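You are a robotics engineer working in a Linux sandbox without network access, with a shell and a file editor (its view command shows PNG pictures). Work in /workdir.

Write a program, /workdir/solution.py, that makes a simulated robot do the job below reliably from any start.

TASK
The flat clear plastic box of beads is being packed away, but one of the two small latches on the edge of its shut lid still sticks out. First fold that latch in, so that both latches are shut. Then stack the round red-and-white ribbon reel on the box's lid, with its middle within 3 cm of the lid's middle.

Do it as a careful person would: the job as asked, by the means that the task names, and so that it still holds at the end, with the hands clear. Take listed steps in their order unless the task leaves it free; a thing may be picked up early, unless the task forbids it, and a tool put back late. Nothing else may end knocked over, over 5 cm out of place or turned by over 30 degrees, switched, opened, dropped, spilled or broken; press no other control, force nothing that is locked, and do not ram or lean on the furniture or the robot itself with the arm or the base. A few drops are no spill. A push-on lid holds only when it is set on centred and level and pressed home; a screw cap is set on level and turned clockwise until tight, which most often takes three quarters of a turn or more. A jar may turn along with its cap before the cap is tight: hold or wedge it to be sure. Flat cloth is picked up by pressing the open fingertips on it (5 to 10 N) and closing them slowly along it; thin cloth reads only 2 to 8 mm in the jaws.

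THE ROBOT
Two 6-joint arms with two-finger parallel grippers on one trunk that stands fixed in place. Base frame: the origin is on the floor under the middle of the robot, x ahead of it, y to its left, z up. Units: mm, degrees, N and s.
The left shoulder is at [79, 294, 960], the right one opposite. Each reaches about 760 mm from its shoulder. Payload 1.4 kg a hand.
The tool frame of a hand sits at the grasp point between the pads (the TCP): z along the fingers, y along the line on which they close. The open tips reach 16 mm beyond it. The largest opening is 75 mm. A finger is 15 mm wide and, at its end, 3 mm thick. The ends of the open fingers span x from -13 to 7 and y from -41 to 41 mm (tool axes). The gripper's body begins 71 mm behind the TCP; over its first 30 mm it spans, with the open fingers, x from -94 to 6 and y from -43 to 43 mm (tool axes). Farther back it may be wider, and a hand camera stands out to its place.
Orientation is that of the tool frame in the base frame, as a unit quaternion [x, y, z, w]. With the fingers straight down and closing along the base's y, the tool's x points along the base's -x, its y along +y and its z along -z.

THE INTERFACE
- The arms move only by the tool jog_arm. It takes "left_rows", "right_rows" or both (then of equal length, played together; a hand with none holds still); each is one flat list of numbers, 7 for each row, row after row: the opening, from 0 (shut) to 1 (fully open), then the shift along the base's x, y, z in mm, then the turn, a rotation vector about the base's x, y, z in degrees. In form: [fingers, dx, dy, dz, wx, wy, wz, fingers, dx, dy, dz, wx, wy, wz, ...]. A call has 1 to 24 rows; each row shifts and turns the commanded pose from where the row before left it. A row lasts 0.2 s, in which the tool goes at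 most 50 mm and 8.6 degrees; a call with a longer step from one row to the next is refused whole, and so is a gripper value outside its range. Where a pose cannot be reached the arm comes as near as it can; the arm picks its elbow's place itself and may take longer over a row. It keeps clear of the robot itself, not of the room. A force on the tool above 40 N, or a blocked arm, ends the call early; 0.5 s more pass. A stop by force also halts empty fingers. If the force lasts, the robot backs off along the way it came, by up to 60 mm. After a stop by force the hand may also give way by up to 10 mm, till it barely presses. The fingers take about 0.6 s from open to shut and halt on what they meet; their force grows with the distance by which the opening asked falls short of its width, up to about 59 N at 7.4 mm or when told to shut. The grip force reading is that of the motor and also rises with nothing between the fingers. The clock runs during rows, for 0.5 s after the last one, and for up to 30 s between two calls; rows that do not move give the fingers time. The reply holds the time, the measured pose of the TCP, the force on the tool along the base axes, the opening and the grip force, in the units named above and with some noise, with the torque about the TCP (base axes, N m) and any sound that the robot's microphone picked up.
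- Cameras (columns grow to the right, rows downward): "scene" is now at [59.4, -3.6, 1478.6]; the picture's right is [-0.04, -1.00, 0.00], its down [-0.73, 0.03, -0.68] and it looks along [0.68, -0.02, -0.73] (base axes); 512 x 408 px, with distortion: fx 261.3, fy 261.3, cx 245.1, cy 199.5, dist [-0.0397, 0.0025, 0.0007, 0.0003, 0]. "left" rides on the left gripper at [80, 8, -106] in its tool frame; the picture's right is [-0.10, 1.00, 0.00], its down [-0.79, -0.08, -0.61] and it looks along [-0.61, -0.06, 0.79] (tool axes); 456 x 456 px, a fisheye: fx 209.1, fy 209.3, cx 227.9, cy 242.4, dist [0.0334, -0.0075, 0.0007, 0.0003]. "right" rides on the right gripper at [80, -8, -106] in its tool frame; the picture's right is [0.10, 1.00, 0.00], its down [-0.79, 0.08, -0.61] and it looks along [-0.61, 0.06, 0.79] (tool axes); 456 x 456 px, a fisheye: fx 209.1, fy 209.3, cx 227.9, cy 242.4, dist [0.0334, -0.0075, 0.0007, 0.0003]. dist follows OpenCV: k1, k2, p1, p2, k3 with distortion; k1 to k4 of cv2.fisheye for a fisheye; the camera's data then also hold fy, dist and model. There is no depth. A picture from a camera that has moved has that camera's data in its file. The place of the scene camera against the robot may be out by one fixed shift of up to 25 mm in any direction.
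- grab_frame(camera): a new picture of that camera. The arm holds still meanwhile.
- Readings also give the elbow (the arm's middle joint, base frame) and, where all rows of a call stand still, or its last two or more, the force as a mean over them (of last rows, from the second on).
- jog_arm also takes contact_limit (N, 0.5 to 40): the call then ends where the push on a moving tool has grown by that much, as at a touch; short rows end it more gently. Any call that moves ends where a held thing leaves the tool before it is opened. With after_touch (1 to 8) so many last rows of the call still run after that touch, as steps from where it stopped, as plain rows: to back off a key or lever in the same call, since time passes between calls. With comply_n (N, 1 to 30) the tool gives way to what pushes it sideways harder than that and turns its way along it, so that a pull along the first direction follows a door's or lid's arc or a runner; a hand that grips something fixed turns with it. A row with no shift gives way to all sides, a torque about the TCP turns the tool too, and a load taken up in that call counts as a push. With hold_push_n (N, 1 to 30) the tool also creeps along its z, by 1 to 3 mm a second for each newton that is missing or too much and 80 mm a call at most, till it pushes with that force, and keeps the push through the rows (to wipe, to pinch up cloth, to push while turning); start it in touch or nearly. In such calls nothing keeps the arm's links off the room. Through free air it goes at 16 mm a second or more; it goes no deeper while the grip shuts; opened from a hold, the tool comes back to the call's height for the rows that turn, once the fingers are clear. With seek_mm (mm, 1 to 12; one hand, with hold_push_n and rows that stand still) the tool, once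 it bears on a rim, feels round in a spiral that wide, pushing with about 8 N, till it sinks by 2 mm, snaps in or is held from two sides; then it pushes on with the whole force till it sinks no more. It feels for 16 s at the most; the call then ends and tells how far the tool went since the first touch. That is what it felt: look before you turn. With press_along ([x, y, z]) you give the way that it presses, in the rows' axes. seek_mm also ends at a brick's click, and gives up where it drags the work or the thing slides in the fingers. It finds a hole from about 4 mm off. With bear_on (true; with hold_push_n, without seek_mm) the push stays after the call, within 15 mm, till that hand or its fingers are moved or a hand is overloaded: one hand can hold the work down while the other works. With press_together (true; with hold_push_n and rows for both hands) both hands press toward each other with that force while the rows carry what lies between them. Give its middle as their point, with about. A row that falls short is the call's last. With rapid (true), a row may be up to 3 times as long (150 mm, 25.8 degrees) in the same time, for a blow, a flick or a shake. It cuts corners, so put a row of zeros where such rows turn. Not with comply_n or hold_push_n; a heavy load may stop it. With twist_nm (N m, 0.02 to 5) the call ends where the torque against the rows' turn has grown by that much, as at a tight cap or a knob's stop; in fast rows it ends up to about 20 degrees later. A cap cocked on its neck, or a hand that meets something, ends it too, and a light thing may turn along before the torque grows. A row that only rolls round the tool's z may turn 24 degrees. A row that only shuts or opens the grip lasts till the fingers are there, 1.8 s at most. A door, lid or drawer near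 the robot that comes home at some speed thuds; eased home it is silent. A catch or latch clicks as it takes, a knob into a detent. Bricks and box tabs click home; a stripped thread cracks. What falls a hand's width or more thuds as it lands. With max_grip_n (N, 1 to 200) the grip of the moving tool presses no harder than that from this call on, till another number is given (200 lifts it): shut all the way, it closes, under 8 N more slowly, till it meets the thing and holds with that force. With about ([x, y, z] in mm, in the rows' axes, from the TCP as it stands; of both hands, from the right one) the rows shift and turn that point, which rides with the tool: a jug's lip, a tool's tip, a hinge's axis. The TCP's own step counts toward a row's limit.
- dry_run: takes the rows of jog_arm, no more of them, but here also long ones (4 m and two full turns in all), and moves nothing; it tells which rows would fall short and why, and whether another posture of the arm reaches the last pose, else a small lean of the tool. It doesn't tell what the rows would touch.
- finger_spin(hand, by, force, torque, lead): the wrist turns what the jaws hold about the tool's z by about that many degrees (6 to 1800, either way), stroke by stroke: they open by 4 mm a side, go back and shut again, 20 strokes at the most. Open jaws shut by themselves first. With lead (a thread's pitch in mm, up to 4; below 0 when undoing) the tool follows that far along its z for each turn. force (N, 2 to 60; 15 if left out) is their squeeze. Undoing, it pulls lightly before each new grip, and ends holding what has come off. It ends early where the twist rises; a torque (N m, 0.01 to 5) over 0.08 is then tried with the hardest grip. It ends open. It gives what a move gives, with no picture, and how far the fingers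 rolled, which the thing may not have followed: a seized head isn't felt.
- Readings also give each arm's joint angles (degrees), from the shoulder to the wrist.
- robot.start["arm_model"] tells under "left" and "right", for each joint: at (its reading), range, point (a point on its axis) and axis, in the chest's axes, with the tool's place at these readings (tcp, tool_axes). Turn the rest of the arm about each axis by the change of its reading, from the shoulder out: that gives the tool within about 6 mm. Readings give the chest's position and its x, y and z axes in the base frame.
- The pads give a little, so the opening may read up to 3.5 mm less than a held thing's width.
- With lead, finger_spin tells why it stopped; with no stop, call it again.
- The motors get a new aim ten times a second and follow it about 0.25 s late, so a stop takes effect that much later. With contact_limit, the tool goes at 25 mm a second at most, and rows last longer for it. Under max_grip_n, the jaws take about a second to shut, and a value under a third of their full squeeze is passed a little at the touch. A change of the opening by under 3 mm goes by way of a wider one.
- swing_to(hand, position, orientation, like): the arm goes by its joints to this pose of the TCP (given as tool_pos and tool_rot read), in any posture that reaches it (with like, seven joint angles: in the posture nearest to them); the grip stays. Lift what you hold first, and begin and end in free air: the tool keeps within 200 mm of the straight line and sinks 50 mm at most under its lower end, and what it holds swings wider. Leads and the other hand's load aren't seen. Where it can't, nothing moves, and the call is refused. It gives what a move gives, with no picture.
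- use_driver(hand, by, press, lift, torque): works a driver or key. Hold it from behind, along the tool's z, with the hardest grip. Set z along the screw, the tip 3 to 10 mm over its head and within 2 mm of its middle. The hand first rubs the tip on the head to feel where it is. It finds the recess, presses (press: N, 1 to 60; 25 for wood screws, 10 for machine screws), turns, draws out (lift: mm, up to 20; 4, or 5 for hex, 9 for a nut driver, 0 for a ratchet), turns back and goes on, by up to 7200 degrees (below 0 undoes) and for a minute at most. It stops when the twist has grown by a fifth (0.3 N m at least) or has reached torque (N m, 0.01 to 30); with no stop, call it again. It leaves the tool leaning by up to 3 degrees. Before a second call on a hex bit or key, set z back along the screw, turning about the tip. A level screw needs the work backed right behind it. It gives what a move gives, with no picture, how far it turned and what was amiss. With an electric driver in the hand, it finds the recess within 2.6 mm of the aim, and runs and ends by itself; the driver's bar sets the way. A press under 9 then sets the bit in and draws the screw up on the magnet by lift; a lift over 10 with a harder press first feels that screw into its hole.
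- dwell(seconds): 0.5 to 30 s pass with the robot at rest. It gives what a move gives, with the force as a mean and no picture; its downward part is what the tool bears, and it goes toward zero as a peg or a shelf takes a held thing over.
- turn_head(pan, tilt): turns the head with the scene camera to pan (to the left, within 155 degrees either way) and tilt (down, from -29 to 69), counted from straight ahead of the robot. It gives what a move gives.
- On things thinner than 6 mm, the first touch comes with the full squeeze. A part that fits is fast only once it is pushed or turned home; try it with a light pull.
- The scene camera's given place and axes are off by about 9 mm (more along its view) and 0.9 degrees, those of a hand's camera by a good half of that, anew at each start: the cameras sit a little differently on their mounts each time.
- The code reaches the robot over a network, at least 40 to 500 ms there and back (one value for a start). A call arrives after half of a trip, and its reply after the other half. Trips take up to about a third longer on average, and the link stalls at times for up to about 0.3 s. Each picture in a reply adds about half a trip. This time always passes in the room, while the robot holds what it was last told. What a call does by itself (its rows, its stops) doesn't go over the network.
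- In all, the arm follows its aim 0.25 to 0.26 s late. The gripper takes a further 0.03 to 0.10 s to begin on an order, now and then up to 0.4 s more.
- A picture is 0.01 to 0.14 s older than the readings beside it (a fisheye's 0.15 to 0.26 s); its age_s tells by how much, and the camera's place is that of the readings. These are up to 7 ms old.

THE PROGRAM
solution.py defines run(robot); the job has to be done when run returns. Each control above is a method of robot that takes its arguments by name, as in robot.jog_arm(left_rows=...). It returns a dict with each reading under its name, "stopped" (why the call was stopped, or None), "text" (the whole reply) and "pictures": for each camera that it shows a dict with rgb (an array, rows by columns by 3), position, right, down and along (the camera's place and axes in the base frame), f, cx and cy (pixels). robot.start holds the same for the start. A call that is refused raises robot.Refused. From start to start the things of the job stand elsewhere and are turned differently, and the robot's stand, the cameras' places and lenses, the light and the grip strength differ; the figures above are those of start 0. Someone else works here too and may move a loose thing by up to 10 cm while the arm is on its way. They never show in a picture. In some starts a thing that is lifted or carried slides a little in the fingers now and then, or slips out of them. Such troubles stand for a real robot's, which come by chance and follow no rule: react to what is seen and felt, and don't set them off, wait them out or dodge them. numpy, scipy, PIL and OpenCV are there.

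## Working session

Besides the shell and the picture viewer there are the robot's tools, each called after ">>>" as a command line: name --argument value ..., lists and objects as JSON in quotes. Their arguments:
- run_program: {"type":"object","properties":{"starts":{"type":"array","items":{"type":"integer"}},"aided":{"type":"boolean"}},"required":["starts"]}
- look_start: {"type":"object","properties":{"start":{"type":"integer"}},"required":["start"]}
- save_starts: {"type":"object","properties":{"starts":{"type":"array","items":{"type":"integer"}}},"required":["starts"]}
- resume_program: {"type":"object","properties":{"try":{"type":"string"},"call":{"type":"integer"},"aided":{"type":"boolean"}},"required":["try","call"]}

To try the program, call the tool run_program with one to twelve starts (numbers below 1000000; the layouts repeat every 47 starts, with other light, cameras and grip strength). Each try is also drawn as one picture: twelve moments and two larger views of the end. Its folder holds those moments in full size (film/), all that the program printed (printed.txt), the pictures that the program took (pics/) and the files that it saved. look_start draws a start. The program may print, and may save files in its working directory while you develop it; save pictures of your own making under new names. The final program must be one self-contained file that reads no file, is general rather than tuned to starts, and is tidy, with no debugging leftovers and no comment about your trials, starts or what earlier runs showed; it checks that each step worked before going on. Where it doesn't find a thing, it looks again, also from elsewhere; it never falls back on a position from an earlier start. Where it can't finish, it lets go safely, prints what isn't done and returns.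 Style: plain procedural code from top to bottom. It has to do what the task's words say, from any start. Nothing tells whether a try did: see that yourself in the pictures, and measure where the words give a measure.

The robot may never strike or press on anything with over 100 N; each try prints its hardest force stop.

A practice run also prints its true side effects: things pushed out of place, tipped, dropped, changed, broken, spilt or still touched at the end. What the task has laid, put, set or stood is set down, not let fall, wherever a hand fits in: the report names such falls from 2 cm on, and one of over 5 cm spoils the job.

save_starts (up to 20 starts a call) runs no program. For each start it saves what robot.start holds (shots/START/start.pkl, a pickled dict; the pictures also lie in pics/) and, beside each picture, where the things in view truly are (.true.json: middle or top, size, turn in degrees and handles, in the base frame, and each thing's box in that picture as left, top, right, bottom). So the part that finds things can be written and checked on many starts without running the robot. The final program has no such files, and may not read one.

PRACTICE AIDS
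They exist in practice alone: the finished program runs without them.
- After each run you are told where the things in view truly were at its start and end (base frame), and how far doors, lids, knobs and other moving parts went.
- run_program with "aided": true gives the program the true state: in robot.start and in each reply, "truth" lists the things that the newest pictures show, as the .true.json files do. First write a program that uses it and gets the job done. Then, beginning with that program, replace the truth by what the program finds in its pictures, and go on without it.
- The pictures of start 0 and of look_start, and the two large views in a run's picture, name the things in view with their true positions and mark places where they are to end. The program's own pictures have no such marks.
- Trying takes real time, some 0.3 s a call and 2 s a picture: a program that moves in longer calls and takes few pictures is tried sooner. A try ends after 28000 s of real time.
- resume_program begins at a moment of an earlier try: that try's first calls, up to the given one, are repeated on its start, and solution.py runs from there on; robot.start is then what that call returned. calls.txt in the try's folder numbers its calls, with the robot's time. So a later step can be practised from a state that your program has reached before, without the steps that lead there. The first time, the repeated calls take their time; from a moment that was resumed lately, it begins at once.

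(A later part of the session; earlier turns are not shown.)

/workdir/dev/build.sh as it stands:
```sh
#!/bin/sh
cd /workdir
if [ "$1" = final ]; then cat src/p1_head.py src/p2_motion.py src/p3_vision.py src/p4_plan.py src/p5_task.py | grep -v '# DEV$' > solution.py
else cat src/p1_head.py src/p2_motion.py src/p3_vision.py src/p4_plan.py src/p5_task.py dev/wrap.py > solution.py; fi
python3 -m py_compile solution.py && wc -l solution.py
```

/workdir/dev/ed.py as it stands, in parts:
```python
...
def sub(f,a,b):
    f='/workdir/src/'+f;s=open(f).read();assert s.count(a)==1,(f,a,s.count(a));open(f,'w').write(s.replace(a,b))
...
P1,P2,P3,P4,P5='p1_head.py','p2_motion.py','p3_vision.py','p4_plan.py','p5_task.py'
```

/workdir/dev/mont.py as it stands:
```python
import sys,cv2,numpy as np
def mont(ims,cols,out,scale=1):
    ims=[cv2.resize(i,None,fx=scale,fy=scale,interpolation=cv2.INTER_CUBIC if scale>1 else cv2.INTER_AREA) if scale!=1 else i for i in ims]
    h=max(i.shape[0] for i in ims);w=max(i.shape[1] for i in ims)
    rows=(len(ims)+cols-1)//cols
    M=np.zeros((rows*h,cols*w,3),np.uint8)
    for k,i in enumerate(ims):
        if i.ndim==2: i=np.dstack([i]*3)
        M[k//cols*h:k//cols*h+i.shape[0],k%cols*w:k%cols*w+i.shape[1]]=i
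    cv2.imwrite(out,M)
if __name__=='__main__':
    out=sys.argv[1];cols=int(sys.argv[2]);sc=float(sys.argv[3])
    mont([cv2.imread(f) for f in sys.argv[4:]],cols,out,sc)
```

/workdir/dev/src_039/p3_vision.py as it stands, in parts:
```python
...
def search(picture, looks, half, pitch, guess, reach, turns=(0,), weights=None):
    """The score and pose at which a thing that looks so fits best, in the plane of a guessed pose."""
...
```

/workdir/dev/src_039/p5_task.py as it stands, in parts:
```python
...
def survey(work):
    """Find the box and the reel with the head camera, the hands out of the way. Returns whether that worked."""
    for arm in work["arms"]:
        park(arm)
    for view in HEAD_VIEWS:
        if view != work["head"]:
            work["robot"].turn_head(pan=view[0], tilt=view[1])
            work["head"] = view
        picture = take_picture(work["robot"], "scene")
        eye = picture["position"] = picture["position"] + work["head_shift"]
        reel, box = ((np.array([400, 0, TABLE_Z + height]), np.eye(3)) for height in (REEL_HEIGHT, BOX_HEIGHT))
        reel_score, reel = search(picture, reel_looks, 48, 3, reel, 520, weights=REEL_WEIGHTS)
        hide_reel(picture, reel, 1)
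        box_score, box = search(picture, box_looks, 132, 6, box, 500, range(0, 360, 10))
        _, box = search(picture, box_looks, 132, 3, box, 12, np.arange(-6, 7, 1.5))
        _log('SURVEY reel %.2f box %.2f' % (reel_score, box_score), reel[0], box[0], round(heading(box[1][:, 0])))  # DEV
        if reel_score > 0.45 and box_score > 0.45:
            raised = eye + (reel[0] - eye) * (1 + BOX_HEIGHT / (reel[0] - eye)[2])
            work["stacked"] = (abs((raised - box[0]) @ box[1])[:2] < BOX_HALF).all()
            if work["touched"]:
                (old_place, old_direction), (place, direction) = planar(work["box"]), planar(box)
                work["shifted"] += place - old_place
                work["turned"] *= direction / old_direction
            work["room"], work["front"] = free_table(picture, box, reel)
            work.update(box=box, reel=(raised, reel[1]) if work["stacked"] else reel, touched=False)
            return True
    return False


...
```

```bash
cd /workdir; cat src/p2_motion.py; cat src/p4_plan.py; cat dev/tz4.py; cat dev/ed.py; cat dev/lg2.sh
```

```text
# ---------------------------------------------------------------- geometry

def unit(v):
    return v / np.linalg.norm(v, axis=-1, keepdims=True)


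def flat(v):
    return v * [1.0, 1.0, 0.0]


def turn(vector):
    return Rotation.from_rotvec(vector, degrees=True).as_matrix()


def heading(v):
    return np.degrees(np.arctan2(v[..., 1], v[..., 0]))


def angle_between(axes, other):
    return np.degrees(np.arccos((((axes * other).sum((-2, -1)) - 1) / 2).clip(-1, 1)))


# ---------------------------------------------------------------- arms

def make_arm(robot, side):
    """The arm's measures, taken from its model, and the state that its moves keep up to date."""
    model = robot.start["arm_model"][side]
    foot, shoulder, _, elbow, wrist, swivel, _ = np.array(model["point"], float)
    tool_axes, tcp = np.array(model["tool_axes"], float), np.array(model["tcp"], float)
    neck = (swivel - wrist) @ tool_axes[2]
    arm = {
        "robot": robot, "side": side, "reading": robot.start,
        "base": np.array(robot.start["chest position"]) + [foot[0], foot[1], shoulder[2]],
        "hip": np.linalg.norm(flat(shoulder - foot)),
        "upper": np.linalg.norm(elbow - shoulder), "fore": np.linalg.norm(wrist - elbow), "neck": neck,
        "hand": tool_axes @ (tcp - wrist) * [1, 0, 1] - [0, 0, neck],
        "grip": 1.0, "lead": np.zeros(6), "trim": np.zeros(3), "clicks": 0, "caution": 4,
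        "lens_shift": np.zeros(3), "clarity": -1, "picture": None, "blind": [],
    }
    arm["aim"] = tool_pose(arm)
    return arm


def tool_pose(arm):
    reading, side = arm["reading"], arm["side"]
    return np.array(reading[side + "_tool_pos"], float), Rotation.from_quat(reading[side + "_tool_rot"]).as_matrix()


def joints(arm, position, axes):
    """Joint angles (swing, shoulder, elbow, wrist, lean, roll) of tool poses, and the reach to spare."""
    swivel = position - axes @ arm["hand"] - arm["base"]
    out = unit(flat(swivel))
    x, z = axes[..., 0], axes[..., 2]
    pitch = np.arctan2((z * out).sum(-1), -z[..., 2])
    lean = np.arcsin((z * np.cross(UP, out)).sum(-1))
    unrolled = -np.cos(pitch)[..., None] * out - np.sin(pitch)[..., None] * UP
    roll = np.arctan2((np.cross(unrolled, x) * z).sum(-1), (unrolled * x).sum(-1))
    ahead = (swivel * out).sum(-1) - arm["hip"] - arm["neck"] * np.sin(pitch)
    above = swivel[..., 2] + arm["neck"] * np.cos(pitch)
    upper, fore = arm["upper"], arm["fore"]
    spare = upper + fore - np.hypot(ahead, above)
    span = np.clip(np.hypot(ahead, above), 50, upper + fore - 5)
    shoulder = np.arctan2(above, ahead) + np.arccos((span ** 2 + upper ** 2 - fore ** 2) / (2 * span * upper))
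    elbow = -np.arccos((span ** 2 - upper ** 2 - fore ** 2) / (2 * upper * fore))
    angles = [np.radians(heading(out)), shoulder, elbow, pitch - shoulder - elbow, lean, roll]
    return np.degrees(np.stack(angles, -1)), spare


def hand_axes(swing, pitch, lean, roll):
    angles = np.stack(np.broadcast_arrays(swing, 180 - pitch, -lean), -1)
    return Rotation.from_euler("ZYX", angles, degrees=True).as_matrix() @ turn(np.multiply.outer(roll, UP))


def tilt_of(axes):
    return np.degrees(np.arccos(-axes[..., 2, 2].clip(-1, 1)))


def pose_of(arm, angles):
    swing, shoulder, elbow, wrist, lean, roll = angles
    pitch = shoulder + elbow + wrist
    slopes = np.radians([0, shoulder, shoulder + elbow, pitch - 90])
    links = np.array([arm["hip"], arm["upper"], arm["fore"], arm["neck"]])
    axes = hand_axes(swing, pitch, lean, roll)
    swivel = turn(swing * UP) @ [links @ np.cos(slopes), 0, links @ np.sin(slopes)]
    return arm["base"] + swivel + axes @ arm["hand"], axes


def strain(arm, position, axes, margin=4):
    """A cost that grows toward the limits of the arm, and is infinite within a margin of its reach or its roll."""
    angles, spare = joints(arm, position, axes)
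    wrist, roll = angles[..., 3], abs(angles[..., 5])
    fits = (spare > 5 + margin) & (spare < 300) & (abs(wrist - 76) < 82) & (roll < 116 - margin)
    return np.where(fits, np.interp(spare, [5, 9, 36], [19, 11, 0]) + 0.03 * roll, np.inf)


def blindness(arm, axes):
    """A cost for orientations like those from which the hand's camera has looked in vain."""
    return sum(0.5 * (25 - angle_between(axes, blind)).clip(0) for blind in arm["blind"])


def postures(arm, target, coarse=1, near=None):
    """Many orientations of the hand at a target, and their costs for tilting and for turning far from a given one."""
    grid = np.mgrid[-20:61:5 * coarse, -50:51:5 * coarse, -112:113:7 * coarse].reshape(3, -1)
    axes = hand_axes(heading(target - arm["base"]), *grid)
    cost = tilt_of(axes) + blindness(arm, axes)
    if near is not None:
        cost += (angle_between(axes, near) - 25).clip(0)
    return axes, cost


def jog(arm, poses, **options):
    """Command these poses, one to a row. Returns False if the robot cut the move short."""
    rows = []
    for position, axes in poses:
        spin = Rotation.from_matrix(axes @ arm["aim"][1].T).as_rotvec(degrees=True)
        shift = position - arm["aim"][0]
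        parts = int(max(np.linalg.norm(shift) / 48, np.linalg.norm(spin) / 8.4)) + 1
        rows += [[arm["grip"], *(shift / parts), *(spin / parts)]] * parts
        arm["aim"] = position, axes
    for first in range(0, len(rows), 24):
        numbers = np.ravel(rows[first:first + 24]).tolist()
        reply = arm["reading"] = arm["robot"].jog_arm(**{arm["side"] + "_rows": numbers}, **options)
        arm["clicks"] += "click" in str(reply.get("heard"))
        if reply["stopped"] or "out of reach" in reply["text"]:
            arm["aim"] = tool_pose(arm)
            return False
    return True


def move(arm, places, axes=None, step=30.0):
    """Take the tool through one or more places, leading each joint by its dead band and slowing near full stretch."""
    position, present = tool_pose(arm)
    axes = present if axes is None else axes
    angles = joints(arm, position, present)[0]
    poses, shares = [], np.linspace(0, 1, 50)
    for place in np.atleast_2d(places):
        change = joints(arm, place, axes)[0] - angles
        arm["lead"] = np.where(abs(change) > 0.06, DEAD_BAND * np.sign(change), arm["lead"])
        stretching = 12 * abs(change[2] / (angles[2] + shares[1:] * change[2]))
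        pace = stretching.clip(max(np.linalg.norm(place - position) / step, abs(change).max() / 7, 0.1))
        rows = np.r_[0, pace.cumsum()] / len(pace)
        for share in np.interp(np.linspace(0, rows[-1], int(rows[-1]) + 2)[1:], rows, shares):
            on_way, turned = pose_of(arm, angles + share * change)
            on_way[2] = position[2] + share * (place[2] - position[2])
            poses.append(pose_of(arm, joints(arm, on_way + arm["trim"], turned)[0] + arm["lead"]))
        position, angles = place, angles + change
    return jog(arm, poses)


def move_exactly(arm, place, axes, step=30.0, within=1.5):
    """A move through free air that is trimmed until the tool reads where it should be."""
    for _ in range(4):
        if not move(arm, place, axes, step):
            return False
        miss = place - tool_pose(arm)[0]
        if np.linalg.norm(miss) < within:
            return True
        arm["trim"] = np.clip(arm["trim"] + 0.6 * miss.clip(-5, 5), -12, 12)
    return np.linalg.norm(miss) < within + 3


def travel(arm, place, axes):
    """Go to a pose by way of a height at which the hand clears the things on the table."""
    position = tool_pose(arm)[0]
    if position[2] < TABLE_Z + 90:
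        move(arm, flat(position) + (TABLE_Z + 100) * UP)
    move(arm, [flat(place) + max(place[2], TABLE_Z + 100) * UP, place], axes)


def set_grip(arm, opening, **options):
    arm["grip"] = opening
    jog(arm, [arm["aim"]] * 3, **options)
    return arm["reading"][arm["side"] + "_opening"]


def park(arm):
    """Bring the hand to its side of the robot, out of the head camera's view of the table."""
    place = flat(arm["base"]) + [240, 110 * np.sign(arm["base"][1]), TABLE_Z + 210]
    if np.linalg.norm(tool_pose(arm)[0] - place) > 30:
        travel(arm, place, hand_axes(heading(place - arm["base"]), 10, 0, 0))


def reach_out(arms, arm, grip, place, axes):
    """Send one hand over the table, once the other one is out of its way."""
    for other in arms:
        if other is not arm:
            park(other)
    arm["grip"] = grip
    travel(arm, place, axes)


# ---------------------------------------------------------------- plans

def plan_view(arms, box):
    """The arm and pose from which a hand camera looks squarely down on the box and its latches."""
    plans = []
    for arm in arms:
        axes, cost = postures(arm, box[0], 2)
        eyes = 18 * box[1][:, 1] - axes @ [-16, 0, 230]
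        places = box[0] + eyes - axes @ LENS
        beyond_latches = (eyes @ box[1][:, 1] - BOX_HALF[1]).clip(0)
        cost += 0.5 * beyond_latches + strain(arm, places, axes) + 2 * (box[0][2] + 50 - places[:, 2]).clip(0)
        plans.append((cost.min(), arm, places[cost.argmin()], axes[cost.argmin()]))
    return min(plans, key=lambda plan: plan[0])


def leading_tip(axes, outward):
    """The part of the shut fingertips, from the TCP, that meets a face with this outward normal first."""
    corners = np.einsum("...ij,kj->...ki", axes, TIP_CORNERS)
    weights = np.exp(-(corners - corners.mean(-2, keepdims=True)) @ outward)[..., None]
    return (weights * corners).sum(-2) / weights.sum(-2)


def overhang(axes, wall_axes):
    """By how many degrees the shut fingers lean over a wall."""
    edges = np.einsum("...ij,kj->...ki", wall_axes.T @ axes, FINGER_EDGES)
    return np.degrees(np.arctan2(-edges[..., 1], edges[..., 2])).max(-1)


def headroom(axes):
    """How far the hand's body and its camera are above the fingertips."""
    body = np.minimum((axes[..., 2, :] @ BODY_CORNERS.T).min(-1), axes[..., 2, :] @ CAMERA_BODY - CAMERA_RADIUS)
    return body - (axes[..., 2, :] @ TIP_CORNERS.T).mean(-1)


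def wall_pose(box, spot, facing):
    """The frame at a spot on the lid's edge, with y pointing outward; both are complex numbers in the box's frame."""
    return box[0] + box[1] @ [spot.real, spot.imag, 0], box[1] @ turn((np.angle(facing, deg=True) - 90) * UP)


def plan_stroke(arms, wall, path, most_overhang, near=None):
    """The cost, arm and orientation with which the shut fingertips can follow a path in a wall's frame."""
    plans = []
    for arm in arms:
        axes, cost = postures(arm, wall[0], near=near)
        lean = overhang(axes, wall[1])
        cost += 2 * (lean + 4).clip(0) + (-lean - 15).clip(0)
        cost[(lean > most_overhang) | (headroom(wall[1].T @ axes) < 22)] = np.inf
        tips, margin = leading_tip(axes, wall[1][:, 1]), arm["caution"] if near is None else 1
        cost += np.max([strain(arm, wall[0] + wall[1] @ point - tips, axes, margin) for point in path], 0)
        plans.append((cost.min(), arm, axes[cost.argmin()]))
    return min(plans, key=lambda plan: plan[0])


def levelled(pose):
    """The slight turn from upright to the upright of a thing that lies flat, as a hand sees it."""
    return turn(np.degrees(np.cross(UP, pose[1][:, 2])).clip(-6, 6))


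def plan_press(arms, top, spots, shift, near=None):
    """The cost, arm, orientation and TCP offset with which the shut fingertips can drag a top at one of some spots."""
    plans = []
    for arm in arms:
        axes, awkwardness = postures(arm, top[0], near=near)
        awkwardness += 1.5 * (tilt_of(axes) - 28).clip(0) + 30 * (tilt_of(axes) - DRAG_TILT).clip(0)
        awkwardness += np.where(headroom(axes) > 18, 0.3 * (50 - headroom(axes)).clip(0), np.inf)
        axes = levelled(top) @ axes
        for spot in spots:
            offsets = spot - leading_tip(axes, UP)
            cost = awkwardness + spot @ spot / 30
            cost += np.maximum(*(strain(arm, middle + offsets, axes, 0) for middle in (top[0], top[0] + shift)))
            plans.append((cost.min(), arm, axes[cost.argmin()], offsets[cost.argmin()]))
    return min(plans, key=lambda plan: plan[0])


def stacking_arms(work):
    """The arms that reach the middle of the lid, or else those that come nearest to it."""
    spans = [np.linalg.norm(flat(work["box"][0] - arm["base"])) for arm in work["arms"]]
    return [arm for arm, span in zip(work["arms"], spans) if span < max(PUT_REACH, min(spans) + 20)]


def plan_carry(arms, reel, box, margin=0):
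    """The cost and arm to stack the reel, the hand's orientation at both ends, and how far it sets it down short."""
    plans = []
    for arm in arms:
        tilt, swerve, more_tilt, short = np.mgrid[10:48:2.5, -60:61:10, 0:11:5, 0:49:4].reshape(4, -1)
        to_reel, to_box = (unit(flat(thing[0] - arm["base"])) for thing in (reel, box))
        picking = levelled(reel) @ hand_axes(heading(to_reel) + swerve, tilt, 0, 0)
        putting = levelled(box) @ hand_axes(heading(to_box), tilt + more_tilt, 0, 0)
        pick, put = reel[0] - picking @ PAD, box[0] + REEL_HEIGHT * UP - np.outer(short, to_box) - putting @ PAD
        cost = 0.3 * abs(tilt - 22) + 0.1 * abs(swerve) + 0.6 * more_tilt + 1.5 * short + blindness(arm, picking)
        cost += strain(arm, pick + margin * to_reel, picking) + strain(arm, put + margin / 3 * to_box, putting)
        camera = (pick + picking @ CAMERA_BODY - box[0]) @ box[1]
        over_box = (abs(camera[:, :2]) < BOX_HALF + CAMERA_RADIUS + 25).all(1)
        cost[over_box & (tilt > 35)] = np.inf
        for aside, back in (-44, -5), (44, -5), (-44, 35), (44, 35), (0, 60):
            passed = reel[0] + aside * picking[..., 1] - back * np.cross(picking[..., 1], UP)
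            gap = (abs((passed - box[0]) @ box[1])[:, :2] - BOX_HALF).max(1)
            cost += np.where(gap > 5 + margin / 3, (25 - gap).clip(0), np.inf)
        best = cost.argmin()
        plans.append((cost[best], arm, picking[best], putting[best], short[best] * to_box))
    return min(plans, key=lambda plan: plan[0])


def planar(pose):
    """A pose on the table as two complex numbers: its place, and the direction of its x axis."""
    return complex(*pose[0][:2]), np.exp(1j * np.radians(heading(pose[1][:, 0])))


def room_at(work, places):
    """The distances from complex places on the table to the reel, to the box, and to the nearest other thing."""
    middle, direction = planar(work["box"])
    cells, near = (places - middle + MAP_HALF * (1 + 1j)) / MAP_PITCH, (places - middle) / direction
    return (abs(places - planar(work["reel"])[0]) - REEL_RADIUS,
            np.hypot((abs(near.real) - BOX_HALF[0]).clip(0), (abs(near.imag) - BOX_HALF[1]).clip(0)),
            ndimage.map_coordinates(work["room"], [cells.imag, cells.real], order=1, mode="nearest"))


def spare_reach(arms, places, facings, limits):
    """The reach that the better arm has to spare at walls with these complex places and outward normals."""
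    ways = np.array([complex(*arm["base"][:2]) - places for arm in arms])
    return (np.interp(abs(np.angle(facings / ways, deg=True)), *limits) - abs(ways)).max(0)


def possible_pushes():
    """Rows of spot, facing and length of a push on a wall or a drag on the lid, and the box's shift and turn."""
    (length, width), pushes = BOX_HALF, []
    walls = [(side * complex(x, width), side * 1j) for side in (-1, 1) for x in (-76, -26, 0, 26, 76)]
    walls += [(side * complex(length, y), side) for side in (-1, 1) for y in (-48, -24, 0, 24, 48)]
    drags = [(-40 * facing, facing) for facing in np.exp(2j * np.pi * np.arange(16) / 16)]
    for spot, facing in walls + drags:
        direction = 1
        for gone in range(5, 81, 5):
            lever = spot * direction
            direction *= np.exp(-5j * (facing * lever.conjugate()).imag / (TURNING_DRAG ** 2 + abs(lever) ** 2))
            if gone in (20, 35, 55, 80):
                pushes.append([spot, facing, gone, spot - gone * facing - spot * direction, direction])
    return np.array(pushes)


def plan_pushes(work, badness):
    """First pushes (spot, facing, length) of the short series that most lessen the badness of the box's pose."""
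    def crowding(places):
        to_reel, _, to_others = room_at(work, places)
        return np.maximum(20 - to_reel, 5 - to_others).clip(0)

    pushes = possible_pushes()
    spot, facing, length, shift, spin = pushes.T
    on_lid = abs(spot) < BOX_HALF[1]
    rim = np.r_[np.unique(spot[~on_lid]), BOX_HALF @ [[1, 1, -1, -1], [1j, -1j, 1j, -1j]]]
    place, direction = (np.array([[value]]) for value in planar(work["box"]))
    nearest = min(work["front"] + 60, place.real.item())
    to_beat, outcome = badness(place, direction).item(), np.full(len(pushes), np.inf)
    effort, first = 0, np.arange(len(pushes))
    for _ in range(5):
        touch, outward = place + direction * spot, direction * facing
        place, direction = place + direction * shift, direction * spin
        spare = np.minimum(*(spare_reach(work["arms"], at, np.where(on_lid, -outward, outward), PUSH_REACH)
                             for at in (touch, touch - length * outward)))
        effort = effort + 8 + 15 * on_lid + 0.05 * abs(length) + 0.2 * (25 - spare).clip(0)
        effort += 2 * crowding(touch + 22 * outward)
        effort += crowding(place[..., None] + direction[..., None] * rim).max(-1) + 0.05 * badness(place, direction)
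        effort[(spare < 0) | (place.real < nearest)] = np.inf
        total, first = effort + badness(place, direction), np.broadcast_to(first, effort.shape)
        np.minimum.at(outcome, first, total)
        kept = np.argsort(total, axis=None)[:250, None]
        place, direction, effort, first = (values.ravel()[kept] for values in (place, direction, effort, first))
    return [(spot[k], facing[k], length[k].real) for k in np.argsort(outcome)[:20] if outcome[k] < to_beat]


def plan_slide(work, margin):
    """The first of two straight slides over free table that best bring the reel to where one hand can stack it."""
    def effort(start, leg):
        track = start + np.linspace(0.2, 1, 5) * leg
        _, to_box, to_others = room_at(work, track)
        crowding = (REEL_RADIUS - np.min([to_box - 25, to_others, track.real - work["front"] - 15], 0)).clip(0)
        return abs(leg) * (1 + 0.3 * crowding.mean(-1, keepdims=True)) + 5 * crowding[..., -1:]

    bases, stackers = ([complex(*arm["base"][:2]) for arm in arms] for arms in (work["arms"], stacking_arms(work)))
    legs = np.outer(np.arange(30, 151, 30), np.exp(2j * np.pi * np.arange(24) / 24)).ravel()
    reel, first, second = planar(work["reel"])[0], legs[:, None, None], np.r_[0, 2 * legs][:, None]
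    pressing = (np.maximum(abs(reel - np.array(bases)), abs(reel + first - bases)) - PUT_REACH).clip(0)
    picking = (abs(reel + first + second - stackers) - PICK_REACH + margin).clip(0)
    cost = effort(reel, first) + 1.3 * effort(reel + first, second) + 10 * picking
    best = legs[(cost.min((1, 2)) + 30 * pressing.min((1, 2))).argmin()]
    return np.array([best.real, best.imag, 0])
import vis
from vis import *
src=open('/workdir/src/p5_task.py').read();i=src.index('def hide_reel');exec(src[i:src.index('\n\n\ndef ',i)])
D=pickle.load(open('scenes.pkl','rb'));R=[]
for n,p,c,b,y in D:
    if b is None: continue
    p=dict(p,rgb=p['rgb'].astype(np.float32))
    sr,reel=search(p,reel_looks,48,3,(np.array([400,0,766.]),np.eye(3)),520,weights=REEL_WEIGHTS)
    hide_reel(p,reel,1);g=(np.array([400,0,773.]),np.eye(3))
    s,box=search(p,box_looks,132,6,g,500,range(0,360,10))
    f,_=search(p,box_looks,132,6,box,20,[170,180,190])
    s2,box=search(p,box_looks,132,3,box,12,np.arange(-6,7,1.5))
    f2,_=search(p,box_looks,132,3,box,12,180+np.arange(-3,4,1.5))
    hide(p,box[0]+np.array([[x,y,0] for x in(-110,110) for y in(-80,80)])@box[1].T)
    o,_=search(p,box_looks,132,6,g,500,range(0,360,10))
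    R.append((sr,s,s-f,s2,s2-f2,o,np.linalg.norm(flat(box[0]-b)),abs(wrap(heading(box[1][:,0])-y)),c[2]>770,n))
a=np.array([r[:-1] for r in R],float)
for k,nm in enumerate('reel box flipgap fine flipgap2 other err yaw'.split()):
    i=np.argsort(a[:,k]);print(nm,np.percentile(a[a[:,8]==0,k],[0,5,50,100]),np.percentile(a[a[:,8]==1,k],[0,5,50,100]),R[i[0]][-1],R[i[1]][-1],R[i[-1]][-1])
import re
def sub(f,a,b):
    f='/workdir/src/'+f;s=open(f).read();assert s.count(a)==1,(f,a,s.count(a));open(f,'w').write(s.replace(a,b))
def fn(f,name,new):
    f='/workdir/src/'+f;s=open(f).read();i=s.index('\ndef %s('%name)+1;m=re.search(r'\n\n\n(?=\S)|\n?\Z',s[i:]);open(f,'w').write(s[:i]+new.strip('\n')+s[i+m.start():])
P1,P2,P3,P4,P5='p1_head.py','p2_motion.py','p3_vision.py','p4_plan.py','p5_task.py'
#!/bin/sh
/workdir/dev/lg.sh "$@" | sed 's/S(\.[6-9][0-9],\.\(5[3-9]\|[6-9][0-9]\)) /S /g; s/click@[^ ]* /click /; s/lens0.[3-9][0-9] //g; s/ oh-[0-9]*//g'
```

```bash
cd /workdir/dev; cat > /tmp/e.py <<'EOF'
from ed import *
sub(P5,'''        box_score, box = search(picture, box_looks, 132, 6, box, 500, range(0, 360, 10))
''','''        box_score, box = search(picture, box_looks, 132, 6, box, 500, range(0, 360, 10))
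        if "box" in work and not work["touched"]:
            # Where the box was last left, a poorer likeness will do: the reel may hide much of it.
            unmoved_score = search(picture, box_looks, 132, 6, work["box"], 6)[0] + 0.1
            if unmoved_score > box_score:
                box_score, box = unmoved_score, work["box"]
''')
EOF
PYTHONPATH=. python3 /tmp/e.py; cat vis.py; cat mkscene.py; cat lg.sh; ls ../runs | tail -30
```

```text
import sys,pickle,glob,numpy as np,cv2,warnings,time
sys.path.insert(0,'/workdir/dev')
from mont import mont
for f in ['p1_head','p2_motion','p3_vision','p4_plan']: exec(compile(open(f'/workdir/src/{f}.py').read(),f,'exec'))
np.set_printoptions(precision=2,suppress=True,linewidth=200)
class FakeRobot:
    def __init__(s,d,start=None): s.d=d;s.start=start
    def grab_frame(s,camera): return s.d
START0=pickle.load(open('/workdir/shots/0/start.pkl','rb'))
def load(f):
    d=pickle.load(open(f,'rb'));c=next(iter(d['pictures']));r=FakeRobot(d,START0)
    if c=='scene': return d,r
    a=make_arm(r,c);a['reading']=d['state'];a['lens_shift']=d.get('shift',{}).get(c,np.zeros(3));return d,a
def truebox(d):
    T=d['alltruth']['bead box'];b=np.array(T['centre']);b[2]=772;return b,turn(T['yaw']*UP)
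def u8(im): return np.nan_to_num(im).clip(0,255).astype(np.uint8)[...,::-1].copy()
_log=print
wrap=lambda a:(a+180)%360-180
from vis import *
import json,os
D=[];seen=set()
for f in sorted(glob.glob('/workdir/runs/0[1-9]*/g*scene.pkl')):
    d,r=load(f);T=d['alltruth']
    if 'ribbon reel' not in T or 'bead box' not in T or 'survey' not in d.get('who',''): continue
    c=np.array(T['ribbon reel']['centre']);k=(f.split('start')[1].split('/')[0],c[2]>770,T['ribbon reel'].get('tilt',0)>5)
    if k in seen: continue
    seen.add(k);p=take_picture(r,'scene');p['rgb']=p['rgb'].astype(np.uint8)
    D.append((f[14:-10],p,c,np.array(T['bead box']['centre']),T['bead box']['yaw']))
for f in sorted(glob.glob('/workdir/shots/*/start.pkl')):
    s=pickle.load(open(f,'rb'));j=json.load(open(os.path.dirname(f)+'/pics/000_scene.true.json'))
    T={t['name']:t for t in (j if isinstance(j,list) else j.get('things',j.get('truth')))}
    if 'ribbon reel' not in T: continue
    p=take_picture(FakeRobot(s),'scene');c=np.array(T['ribbon reel']['centre'])
    line=np.arange(-75,76,3.);v=sample(p,lattice(c,np.eye(3),line,line))
    if not (v.max(-1)<0.4*np.nanmedian(v[...,0])).mean()<0.004 or np.nanmedian(v[...,0])<90: continue
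    p['rgb']=p['rgb'].astype(np.uint8);D.append((f[9:-10],p,c,None,None))
pickle.dump(D,open('scenes.pkl','wb'));print(len(D),sum(d[2][2]>770 for d in D),sum(d[3] is None for d in D))
B={}
for f in sorted(glob.glob('/workdir/shots/*/start.pkl')):
    s=pickle.load(open(f,'rb'))
    for cam in ('scene','left','right'):
        p=take_picture(FakeRobot(s),cam);v=sample(p,lattice(np.array([680,0,750.]),np.eye(3),np.arange(-80,80,8),np.arange(-400,400,8))).reshape(-1,3)
        v=v[np.isfinite(v[:,0])];B.setdefault(cam,[]).append((*np.percentile(v,75,axis=0).round(),int(f.split('/')[3])))
for c in B: b=np.array(sorted(B[c],key=lambda x:x[1])).astype(int);print(c,len(b),b[[0,1,5,len(b)//2,-10,-5,-3,-2,-1]].tolist())
#!/bin/sh
# one-line-ish summary of a run
for d in "$@"; do python3 - $d <<'P'
import sys,re
d=sys.argv[1];o=[];at=None;n=lambda l:re.findall(r'-?\d+\.?\d*|inf',l)
for l in open(d+'/dev.log'):
    v=n(l)
    if l.startswith('LENS'): o.append('lens%.2f'%float(v[-1]))
    elif l.startswith('SURVEY'): o.append('S(%s,%s)'%(v[0][1:],v[1][1:]))
    elif l.startswith('LATCHES'): o.append('L'+l[8:l.find(']')+1].replace('  ',' ') if 'None' not in l else 'Lnone')
    elif l.startswith('APPROACH'): o.append('A'+('l' if 'left' in l else 'r')+('inf' if 'inf' in l else ''))
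    elif l.startswith('  replanned'): o.append('oh%.0f'%float(v[1])+('INF' if 'inf' in l else ''))
    elif l.startswith('  box score'): o.append('b'+v[0][1:]+','+v[1]) if float(v[0])<.55 or float(v[1])<.9 else 0
    elif l.startswith('  box none'): o.append('NOBOX')
    elif l.startswith('  box share'): o.append('sh'+v[0][1:]) if float(v[0])<.9 else 0
    elif l.startswith('  reel score'): o.append('r(%s,%s)'%(v[0][1:],v[1][1:])) if float(v[0])<.65 or float(v[1])>.16 else 0
    elif l.startswith('  reel not'): o.append('NOREEL')
    elif l.startswith('  at'):
        if at: o.append('click@'+','.join('%.0f'%float(x) for x in v[:3])+'/'+(v[4] if len(v)>4 else ''))
        at=None
    elif l.startswith('PUSH'): o.append('PUSH'+v[-2].rstrip('.'))
    elif l.startswith('DRAG'): o.append('DRAG(%.0f,%.0f)'%(float(v[0]),float(v[1])))
    elif l.startswith('  landed'): o.append('land(%.0f,%.0f)'%(float(v[0]),float(v[1])))
    elif l.startswith('INJECT'): o.append('INJ'+v[0])
    elif l.startswith('DISPL'): o.append('D'+l[10:].strip())
    elif l.startswith('STACK'): o.append('ON(%.0f,%.0f)'%(float(v[0]),float(v[1])) if 'True' in l else 'ST')
    elif l.startswith('  carry'): o.append('c%.0f'%float(v[0])+('l' if 'left' in l else 'r' if 'right' in l else '/%.0f'%float(v[1]))) if not o[-1].startswith('ON') else 0
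    elif l.startswith('  set down'): o.append('down%.0f'%float(v[2]))
    elif l[0].isdigit():
        if 'heard:' in l: at='click' in l;o.append('' if at else re.search(r'heard:\S+',l)[0])
        if 'grip_reel>set_grip' in l: o.append('grip'+re.search(r' o (\S+)',l)[1])
        if 'stopped' in l or 'out of reach' in l: o.append('<%s %s>'%(v[0],l[re.search('stopped|out of reach',l).start():].split('|')[0][:90]))
print(d[5:],' '.join(x for x in o if x),open(d+'/printed.txt').read().strip()[-600:])
P
done
039_start414
039_start425
039_start435
039_start437
039_start452
039_start8
040_start2021
040_start2022
040_start2023
040_start2024
040_start2025
040_start2026
040_start2027
040_start2028
040_start2029
040_start2030
040_start2031
040_start2032
041_start2033
041_start2034
041_start2035
041_start2036
041_start2037
041_start2038
041_start2039
041_start2040
041_start2041
041_start2043
041_start2044
041_start2045
```

```bash
cd /workdir; dev/build.sh
```

```text
1111 solution.py
```

>>> run_program --starts '[2042,2046,2047,2048,2050,2051,2052,2053,2054,2055,2064,2067]' --aided true

```text
start 2042: the program ran to its end; ended at 137 s after 66 calls; force stops 0; side effects: none; picture: runs/042_start2042/film.png
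truly, at the start (base frame, mm): ribbon reel middle [702.0, -118.0, 758.0], turned 11.0 degrees; bead box middle [608.0, 185.0, 760.0], turned 165.0 degrees; right bead box latch middle [542.0, 135.0, 767.0], turned to -0.0 degrees (shut 0.0, open 70.0); bead box lid middle [609.0, 186.0, 772.0], turned to -0.0 degrees (shut 0.0, open 184.0); tailor's chalk middle [711.0, -318.0, 753.0], turned -70.0 degrees
truly, at the end (base frame, mm): left bead box latch middle [640.0, 108.0, 767.0], turned to 0.0 degrees (shut 0.0, open 70.0); ribbon reel middle [618.0, 188.0, 781.0], turned 4.0 degrees; bead box middle [608.0, 185.0, 760.0], turned 165.0 degrees; right bead box latch middle [542.0, 135.0, 767.0], turned to -0.0 degrees (shut 0.0, open 70.0); bead box lid middle [609.0, 186.0, 772.0], turned to -0.0 degrees (shut 0.0, open 184.0)
truly, parts that move: right bead box latch turns from 0 (shut) to 70 (open) degrees: -0 at the start, -0 to -0 on the way, -0 at the end; bead box lid turns from 0 (shut) to 184 (open) degrees: -0 at the start, -0 to -0 on the way, -0 at the end; left bead box latch turns from 0 (shut) to 70 (open) degrees: 70 at the start, 0 to 70 on the way, 0 at the end; die press lever turns from 0 (shut) to 36 (open) degrees: -0 at the start, -0 to -0 on the way, -0 at the end; felt flower turns from 0 (shut) to 55 (open) degrees: 0.2 at the start, 0.2 to 0.2 on the way, 0.2 at the end; kitchen scale tare button slides from 0 (shut) to 2 (open) mm: -0 at the start, -0 to -0 on the way, -0 at the end

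start 2046: the program ran to its end; ended at 151 s after 71 calls; force stops 0; side effects: none; picture: runs/042_start2046/film.png
truly, at the start (base frame, mm): ribbon reel middle [704.0, -291.0, 758.0], turned 67.0 degrees; bead box middle [569.0, 167.0, 760.0], turned -132.0 degrees; bead box lid middle [568.0, 168.0, 772.0], turned to -0.0 degrees (shut 0.0, open 184.0)
truly, at the end (base frame, mm): left bead box latch middle [656.0, 167.0, 767.0], turned to -0.0 degrees (shut 0.0, open 70.0); ribbon reel middle [579.0, 180.0, 781.0], turned 106.0 degrees; bead box middle [573.0, 173.0, 760.0], turned -132.0 degrees; bead box lid middle [573.0, 174.0, 772.0], turned to -0.0 degrees (shut 0.0, open 184.0)
truly, parts that move: bead box lid turns from 0 (shut) to 184 (open) degrees: -0 at the start, -0 to 0.2 on the way, -0 at the end; left bead box latch turns from 0 (shut) to 70 (open) degrees: 70 at the start, 0 to 70 on the way, -0 at the end; right bead box latch turns from 0 (shut) to 70 (open) degrees: -0 at the start, -0 to -0 on the way, -0 at the end; kitchen scale tare button slides from 0 (shut) to 2 (open) mm: -0 at the start, -0 to -0 on the way, -0 at the end

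start 2047: the program ran to its end; ended at 96 s after 46 calls; force stops 0; side effects: none; picture: runs/042_start2047/film.png
truly, at the start (base frame, mm): ribbon reel middle [672.0, -68.0, 758.0], turned -131.0 degrees; bead box middle [587.0, 161.0, 760.0], turned 151.0 degrees; bead box lid middle [587.0, 161.0, 772.0], turned to -0.0 degrees (shut 0.0, open 184.0)
truly, at the end (base frame, mm): left bead box latch middle [599.0, 78.0, 767.0], turned to 0.0 degrees (shut 0.0, open 70.0); ribbon reel middle [594.0, 169.0, 781.0], turned -109.0 degrees; bead box middle [587.0, 161.0, 760.0], turned 151.0 degrees; right bead box latch middle [510.0, 127.0, 767.0], turned to -0.0 degrees (shut 0.0, open 70.0); bead box lid middle [587.0, 161.0, 772.0], turned to -0.0 degrees (shut 0.0, open 184.0)
truly, parts that move: bead box lid turns from 0 (shut) to 184 (open) degrees: -0 at the start, -0 to -0 on the way, -0 at the end; left bead box latch turns from 0 (shut) to 70 (open) degrees: 70 at the start, 0 to 70 on the way, 0 at the end; right bead box latch turns from 0 (shut) to 70 (open) degrees: -0 at the start, -0 to -0 on the way, -0 at the end; felt flower turns from 0 (shut) to 55 (open) degrees: 0.2 at the start, 0.2 to 0.2 on the way, 0.2 at the end; winder crank turns from 0 (shut) to 360 (open) degrees: 0 at the start, 0 to 0 on the way, 0 at the end

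start 2048: the program ran to its end; ended at 89 s after 44 calls; force stops 0; side effects: none; picture: runs/042_start2048/film.png
truly, at the start (base frame, mm): ribbon reel middle [449.0, -152.0, 758.0], turned -2.0 degrees; bead box middle [629.0, -10.0, 760.0], turned -175.0 degrees; bead box lid middle [629.0, -9.0, 772.0], turned to -0.0 degrees (shut 0.0, open 184.0); index card middle [680.0, 350.0, 751.0], turned -85.0 degrees
truly, at the end (base frame, mm): ribbon reel middle [633.0, -4.0, 781.0], turned 4.0 degrees; bead box middle [629.0, -10.0, 760.0], turned -175.0 degrees; tailor's chalk middle [661.0, -368.0, 753.0], turned -70.0 degrees; index card middle [680.0, 350.0, 751.0], turned -85.0 degrees
truly, parts that move: bead box lid turns from 0 (shut) to 184 (open) degrees: -0 at the start, -0 to -0 on the way, -0 at the end; winder crank turns from 0 (shut) to 360 (open) degrees: 0 at the start, 0 to 0 on the way, 0 at the end; right bead box latch turns from 0 (shut) to 70 (open) degrees: -0 at the start, -0 to -0 on the way, -0 at the end; felt flower turns from 0 (shut) to 55 (open) degrees: 0.2 at the start, 0.2 to 0.2 on the way, 0.2 at the end; left bead box latch turns from 0 (shut) to 70 (open) degrees: 70 at the start, -0 to 70 on the way, -0 at the end; felt flower turns from 0 (shut) to 55 (open) degrees: 0.2 at the start, 0.2 to 0.2 on the way, 0.2 at the end; felt flower turns from 0 (shut) to 55 (open) degrees: 0 at the start, 0 to 0 on the way, 0 at the end

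start 2050: the program ran to its end; ended at 160 s after 69 calls; force stops 0; side effects: none; picture: runs/042_start2050/film.png
truly, at the start (base frame, mm): ribbon reel middle [723.0, -195.0, 758.0], turned -12.0 degrees; bead box middle [540.0, 165.0, 760.0], turned -132.0 degrees; bead box lid middle [539.0, 166.0, 772.0], turned to -0.0 degrees (shut 0.0, open 184.0)
truly, at the end (base frame, mm): left bead box latch middle [635.0, 165.0, 767.0], turned to -0.0 degrees (shut 0.0, open 70.0); ribbon reel middle [554.0, 175.0, 781.0], turned 25.0 degrees; bead box middle [552.0, 169.0, 760.0], turned -131.0 degrees; bead box lid middle [551.0, 170.0, 772.0], turned to -0.0 degrees (shut 0.0, open 184.0); elastic cord hank middle [634.0, 201.0, 755.0], turned -106.0 degrees
truly, parts that move: bead box lid turns from 0 (shut) to 184 (open) degrees: -0 at the start, -0 to 0.1 on the way, -0 at the end; left bead box latch turns from 0 (shut) to 70 (open) degrees: 70 at the start, 0 to 70 on the way, -0 at the end; right bead box latch turns from 0 (shut) to 70 (open) degrees: -0 at the start, -0 to -0 on the way, -0 at the end; kitchen scale tare button slides from 0 (shut) to 2 (open) mm: -0 at the start, -0 to -0 on the way, -0 at the end

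start 2051: the program ran to its end; ended at 203 s after 87 calls; force stops 0; side effects: none; picture: runs/042_start2051/film.png
truly, at the start (base frame, mm): ribbon reel middle [638.0, -66.0, 758.0], turned 100.0 degrees; bead box middle [608.0, 170.0, 760.0], turned -148.0 degrees; bead box lid middle [608.0, 170.0, 772.0], turned to -0.0 degrees (shut 0.0, open 184.0)
truly, at the end (base frame, mm): ribbon reel middle [621.0, 172.0, 781.0], turned 122.0 degrees; bead box middle [616.0, 171.0, 760.0], turned -159.0 degrees; bead box lid middle [616.0, 171.0, 772.0], turned to -0.0 degrees (shut 0.0, open 184.0)
truly, parts that move: bead box lid turns from 0 (shut) to 184 (open) degrees: -0 at the start, -0 to -0 on the way, -0 at the end; right bead box latch turns from 0 (shut) to 70 (open) degrees: -0 at the start, -0 to -0 on the way, -0 at the end; left bead box latch turns from 0 (shut) to 70 (open) degrees: 70 at the start, -0 to 70 on the way, -0 at the end; kitchen scale tare button slides from 0 (shut) to 2 (open) mm: -0 at the start, -0 to -0 on the way, -0 at the end; felt flower turns from 0 (shut) to 55 (open) degrees: 0.2 at the start, 0.2 to 0.2 on the way, 0.2 at the end; winder crank turns from 0 (shut) to 360 (open) degrees: 0 at the start, 0 to 0 on the way, 0 at the end

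start 2052: the program ran to its end; ended at 129 s after 54 calls; force stops 0; side effects: none; picture: runs/042_start2052/film.png
truly, at the start (base frame, mm): left bead box latch middle [444.0, 103.0, 772.0], turned to 70.0 degrees (shut 0.0, open 70.0); ribbon reel middle [687.0, -22.0, 758.0], turned 57.0 degrees; bead box middle [476.0, 183.0, 760.0], turned 122.0 degrees; right bead box latch middle [393.0, 190.0, 767.0], turned to -0.0 degrees (shut 0.0, open 70.0); bead box lid middle [476.0, 183.0, 772.0], turned to -0.0 degrees (shut 0.0, open 184.0); elastic cord hank middle [482.0, 95.0, 755.0], turned 147.0 degrees; index card middle [730.0, 350.0, 751.0], turned -85.0 degrees
truly, at the end (base frame, mm): left bead box latch middle [447.0, 104.0, 767.0], turned to -0.0 degrees (shut 0.0, open 70.0); ribbon reel middle [478.0, 187.0, 781.0], turned 89.0 degrees; bead box middle [476.0, 183.0, 760.0], turned 122.0 degrees; right bead box latch middle [393.0, 190.0, 767.0], turned to -0.0 degrees (shut 0.0, open 70.0); bead box lid middle [476.0, 183.0, 772.0], turned to -0.0 degrees (shut 0.0, open 184.0); elastic cord hank middle [482.0, 95.0, 755.0], turned 147.0 degrees
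truly, parts that move: left bead box latch turns from 0 (shut) to 70 (open) degrees: 70 at the start, -0 to 70 on the way, -0 at the end; right bead box latch turns from 0 (shut) to 70 (open) degrees: -0 at the start, -0 to -0 on the way, -0 at the end; bead box lid turns from 0 (shut) to 184 (open) degrees: -0 at the start, -0 to -0 on the way, -0 at the end

start 2053: the program ran to its end; ended at 192 s after 91 calls; force stops 0; side effects: none; picture: runs/042_start2053/film.png
truly, at the start (base frame, mm): ribbon reel middle [609.0, -97.0, 758.0], turned 76.0 degrees; bead box middle [620.0, 154.0, 760.0], turned -170.0 degrees; bead box lid middle [620.0, 155.0, 772.0], turned to -0.0 degrees (shut 0.0, open 184.0); tailor's chalk middle [661.0, -368.0, 753.0], turned -70.0 degrees; index card middle [680.0, 350.0, 751.0], turned -85.0 degrees
truly, at the end (base frame, mm): ribbon reel middle [636.0, 164.0, 781.0], turned 100.0 degrees; bead box middle [633.0, 159.0, 760.0], turned -171.0 degrees; tailor's chalk middle [661.0, -368.0, 753.0], turned -70.0 degrees; index card middle [680.0, 350.0, 751.0], turned -85.0 degrees
truly, parts that move: bead box lid turns from 0 (shut) to 184 (open) degrees: -0 at the start, -0 to -0 on the way, -0 at the end; winder crank turns from 0 (shut) to 360 (open) degrees: 0 at the start, 0 to 0 on the way, 0 at the end; left bead box latch turns from 0 (shut) to 70 (open) degrees: 70 at the start, -0 to 70 on the way, -0 at the end; right bead box latch turns from 0 (shut) to 70 (open) degrees: -0 at the start, -0 to -0 on the way, -0 at the end; glue pot switch turns from 12 (shut) to -12 (open) degrees: 12 at the start, 12 to 12 on the way, 12 at the end; felt flower turns from 0 (shut) to 55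 (open) degrees: 0.2 at the start, 0.2 to 0.2 on the way, 0.2 at the end; crackle bead turns from 0 (shut) to 55 (open) degrees: -0 at the start, -0 to -0 on the way, -0 at the end; felt flower turns from 0 (shut) to 55 (open) degrees: 0.2 at the start, 0.2 to 0.2 on the way, 0.2 at the end

start 2054: the program ran to its end; ended at 84 s after 44 calls; force stops 0; side effects: none; picture: runs/042_start2054/film.png
truly, at the start (base frame, mm): ribbon reel middle [547.0, -218.0, 758.0], turned -137.0 degrees; bead box middle [709.0, -33.0, 760.0], turned 40.0 degrees
truly, at the end (base frame, mm): left bead box latch middle [628.0, -15.0, 767.0], turned to -0.0 degrees (shut 0.0, open 70.0); ribbon reel middle [714.0, -29.0, 781.0], turned -122.0 degrees; bead box middle [709.0, -33.0, 760.0], turned 40.0 degrees; winder crank middle [604.0, 695.0, 802.0], turned to 0.0 degrees (shut 0.0, open 360.0)
truly, parts that move: winder crank turns from 0 (shut) to 360 (open) degrees: 0 at the start, 0 to 0 on the way, 0 at the end; left bead box latch turns from 0 (shut) to 70 (open) degrees: 70 at the start, -0 to 70 on the way, -0 at the end; bead box lid turns from 0 (shut) to 184 (open) degrees: -0 at the start, -0 to -0 on the way, -0 at the end; right bead box latch turns from 0 (shut) to 70 (open) degrees: -0 at the start, -0 to -0 on the way, -0 at the end; felt flower turns from 0 (shut) to 55 (open) degrees: 0.2 at the start, 0.2 to 0.2 on the way, 0.2 at the end

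start 2055: the program ran to its end; ended at 325 s after 139 calls; force stops 0; side effects: none; picture: runs/042_start2055/film.png
truly, at the start (base frame, mm): ribbon reel middle [658.0, -268.0, 758.0], turned -176.0 degrees; bead box middle [672.0, 117.0, 760.0], turned -131.0 degrees; bead box lid middle [671.0, 118.0, 772.0], turned to -0.0 degrees (shut 0.0, open 184.0)
truly, at the end (base frame, mm): ribbon reel middle [666.0, 109.0, 781.0], turned -163.0 degrees; bead box middle [665.0, 110.0, 760.0], turned -134.0 degrees; winder crank middle [604.0, 695.0, 802.0], turned to 0.0 degrees (shut 0.0, open 360.0)
truly, parts that move: bead box lid turns from 0 (shut) to 184 (open) degrees: -0 at the start, -0 to 0.1 on the way, -0 at the end; winder crank turns from 0 (shut) to 360 (open) degrees: 0 at the start, 0 to 0 on the way, 0 at the end; felt flower turns from 0 (shut) to 55 (open) degrees: 0.2 at the start, 0.2 to 0.2 on the way, 0.2 at the end; left bead box latch turns from 0 (shut) to 70 (open) degrees: 70 at the start, -0 to 70 on the way, -0 at the end; right bead box latch turns from 0 (shut) to 70 (open) degrees: -0 at the start, -0 to -0 on the way, -0 at the end; glue pot switch turns from 12 (shut) to -12 (open) degrees: 12 at the start, 12 to 12 on the way, 12 at the end; felt flower turns from 0 (shut) to 55 (open) degrees: 0.2 at the start, 0.2 to 0.2 on the way, 0.2 at the end; felt flower turns from 0 (shut) to 55 (open) degrees: 0 at the start, 0 to 0 on the way, 0 at the end

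start 2064: the program ran to its end; ended at 233 s after 113 calls; force stops 0; side effects: none; picture: runs/042_start2064/film.png
truly, at the start (base frame, mm): ribbon reel middle [686.0, -134.0, 758.0], turned -66.0 degrees; bead box middle [690.0, 112.0, 760.0], turned -70.0 degrees; bead box lid middle [690.0, 112.0, 772.0], turned to -0.0 degrees (shut 0.0, open 184.0)
truly, at the end (base frame, mm): left bead box latch middle [743.0, 207.0, 767.0], turned to -0.0 degrees (shut 0.0, open 70.0); ribbon reel middle [702.0, 136.0, 781.0], turned -48.0 degrees; bead box middle [700.0, 136.0, 760.0], turned -68.0 degrees
truly, parts that move: bead box lid turns from 0 (shut) to 184 (open) degrees: -0 at the start, -0 to -0 on the way, -0 at the end; left bead box latch turns from 0 (shut) to 70 (open) degrees: 70 at the start, -0 to 70 on the way, -0 at the end; right bead box latch turns from 0 (shut) to 70 (open) degrees: -0 at the start, -0 to -0 on the way, -0 at the end; felt flower turns from 0 (shut) to 55 (open) degrees: 0.2 at the start, 0.2 to 0.2 on the way, 0.2 at the end; glue pot switch turns from 12 (shut) to -12 (open) degrees: 12 at the start, 12 to 12 on the way, 12 at the end; kitchen scale tare button slides from 0 (shut) to 2 (open) mm: -0 at the start, -0 to -0 on the way, -0 at the end; felt flower turns from 0 (shut) to 55 (open) degrees: 0.2 at the start, 0.2 to 0.2 on the way, 0.2 at the end; felt flower turns from 0 (shut) to 55 (open) degrees: 0 at the start, 0 to 0 on the way, 0 at the end

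start 2067: the program ran to its end; ended at 188 s after 74 calls; force stops 0; side effects: none; picture: runs/042_start2067/film.png
truly, at the start (base frame, mm): ribbon reel middle [706.0, -174.0, 758.0], turned 145.0 degrees; bead box middle [736.0, 71.0, 760.0], turned 91.0 degrees
truly, at the end (base frame, mm): left bead box latch middle [671.0, 20.0, 767.0], turned to 0.0 degrees (shut 0.0, open 70.0); ribbon reel middle [739.0, 71.0, 781.0], turned 164.0 degrees; bead box middle [736.0, 71.0, 760.0], turned 91.0 degrees; winder crank middle [604.0, 695.0, 802.0], turned to 0.0 degrees (shut 0.0, open 360.0)
truly, parts that move: winder crank turns from 0 (shut) to 360 (open) degrees: 0 at the start, 0 to 0 on the way, 0 at the end; left bead box latch turns from 0 (shut) to 70 (open) degrees: 70 at the start, 0 to 70 on the way, 0 at the end; bead box lid turns from 0 (shut) to 184 (open) degrees: -0 at the start, -0 to -0 on the way, -0 at the end; right bead box latch turns from 0 (shut) to 70 (open) degrees: -0 at the start, -0 to -0 on the way, -0 at the end; felt flower turns from 0 (shut) to 55 (open) degrees: 0.2 at the start, 0.2 to 0.2 on the way, 0.2 at the end; glue pot switch turns from 12 (shut) to -12 (open) degrees: 12 at the start, 12 to 12 on the way, 12 at the end; winder spool turns from 0 (shut) to 360 (open) degrees: 0 at the start, 0 to 0 on the way, 0 at the end; crackle bead turns from 0 (shut) to 55 (open) degrees: -0 at the start, -0 to -0 on the way, -0 at the end
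```

```bash
cd /workdir; dev/lg2.sh runs/042_*; cp -r src dev/src_042
```

```text
042_start2042 S L[11.5 5.5] Al click S L[5. 5.] ST cinfl DRAG(-130,75) NOREEL S ST cinfl DRAG(-87,23) land(6,4) S ST c8l c5/40 grip70.8 down5 S ON(-12,2) 
042_start2046 S L[11.5 6. ] PUSH-87 Ar S Al click S L[5. 5.5] D(-22+45j) -21 PUSH-87 Al S S L[5.5 5.5] ST c16r c21/48 grip70.6 down5 S ON(-9,-6) 
042_start2047 S L[13.  5.5] Al click S L[6.5 6. ] ST c32r c21/50 grip70.7 down4 S ON(-2,-2) 
042_start2048 S L[12. 5.] Ar click S L[5.5 5.5] ST c8r c8/48 grip70.5 down1 S ON(-6,-2) 
042_start2050 S L[11.5 5.5] PUSH-87 Ar S Al click S L[5.5 5. ] D(-25+45j) -23 PUSH-87 Al S S L[5.5 5.5] ST c21r r(.60,.02) c19/51 grip70.5 down2 S ON(-0,-3) 
042_start2051 S L[12.5 7. ] PUSH-87 Ar S Al click S L[5.5 5. ] D(-21+68j) -17 PUSH-87 Al S S L[5.5 5. ] ST cinfl DRAG(-52,30) land(2,-0) S ST c7l c5/42 grip70.9 down-2 S ON(-6,3) 
042_start2052 S L[12.5 6. ] Al click S L[6.5 6. ] ST cinfl DRAG(-52,-30) NOREEL S ST c7r c7/41 grip71.1 b.54,1.00 down-2 S ON(4,0) 
042_start2053 S L[11.5 5.5] PUSH-42 Ar NOBOX S PUSH-42 Al S Al click S L[5.5 6. ] D(3+27j) -12 PUSH-42 Al S S L[6.5 6.5] ST cinfl DRAG(-52,30) land(2,-0) S ST c7l c5/40 grip70.7 down-3 S ON(-4,-0) 
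042_start2054 S L[12. 5.] Ar click S L[5. 4.5] ST c24r c23/44 grip70.8 down2 S ON(1,-6) 
042_start2055 S L[12.  6.5] PUSH-87 Al oh23 S PUSH-87 Al S PUSH-62 Ar S Ar click S L[5.5 6. ] D(-117-87j) -11 PUSH-87 Al S D(-52-51j) -17 PUSH-87 Al S S L[6.5 6.5] ST cinfl DRAG(-75,130) NOREEL S ST cinfl DRAG(-60,104) land(4,0) S ST cinfl DRAG(-52,30) land(3,1) S ST c7l c6/44 grip71.0 down-2 S ON(-3,0) 
042_start2064 lens0.28 S L[12.  5.5] DRAG(-80,1) land(2,-0) S PUSH-87 Al oh24 S Al click S L[6. 6.] D(-104-31j) 20 PUSH-87 Al S D(-44-1j) 0 PUSH-62 Al S S L[6. 7.] ST cinfl DRAG(-106,106) land(2,1) S ST c11l c10/46 grip71.1 b.49,1.00 down1 S ON(-10,-6) 
042_start2067 S L[12. 6.] Al click S L[6. 5.5] ST cinfl DRAG(-85,85) land(0,0) S ST cinfl DRAG(-52,30) land(2,-0) S ST c47l c35/50 grip70.4 b.61,0.88 down4 S ON(4,-2) 
```

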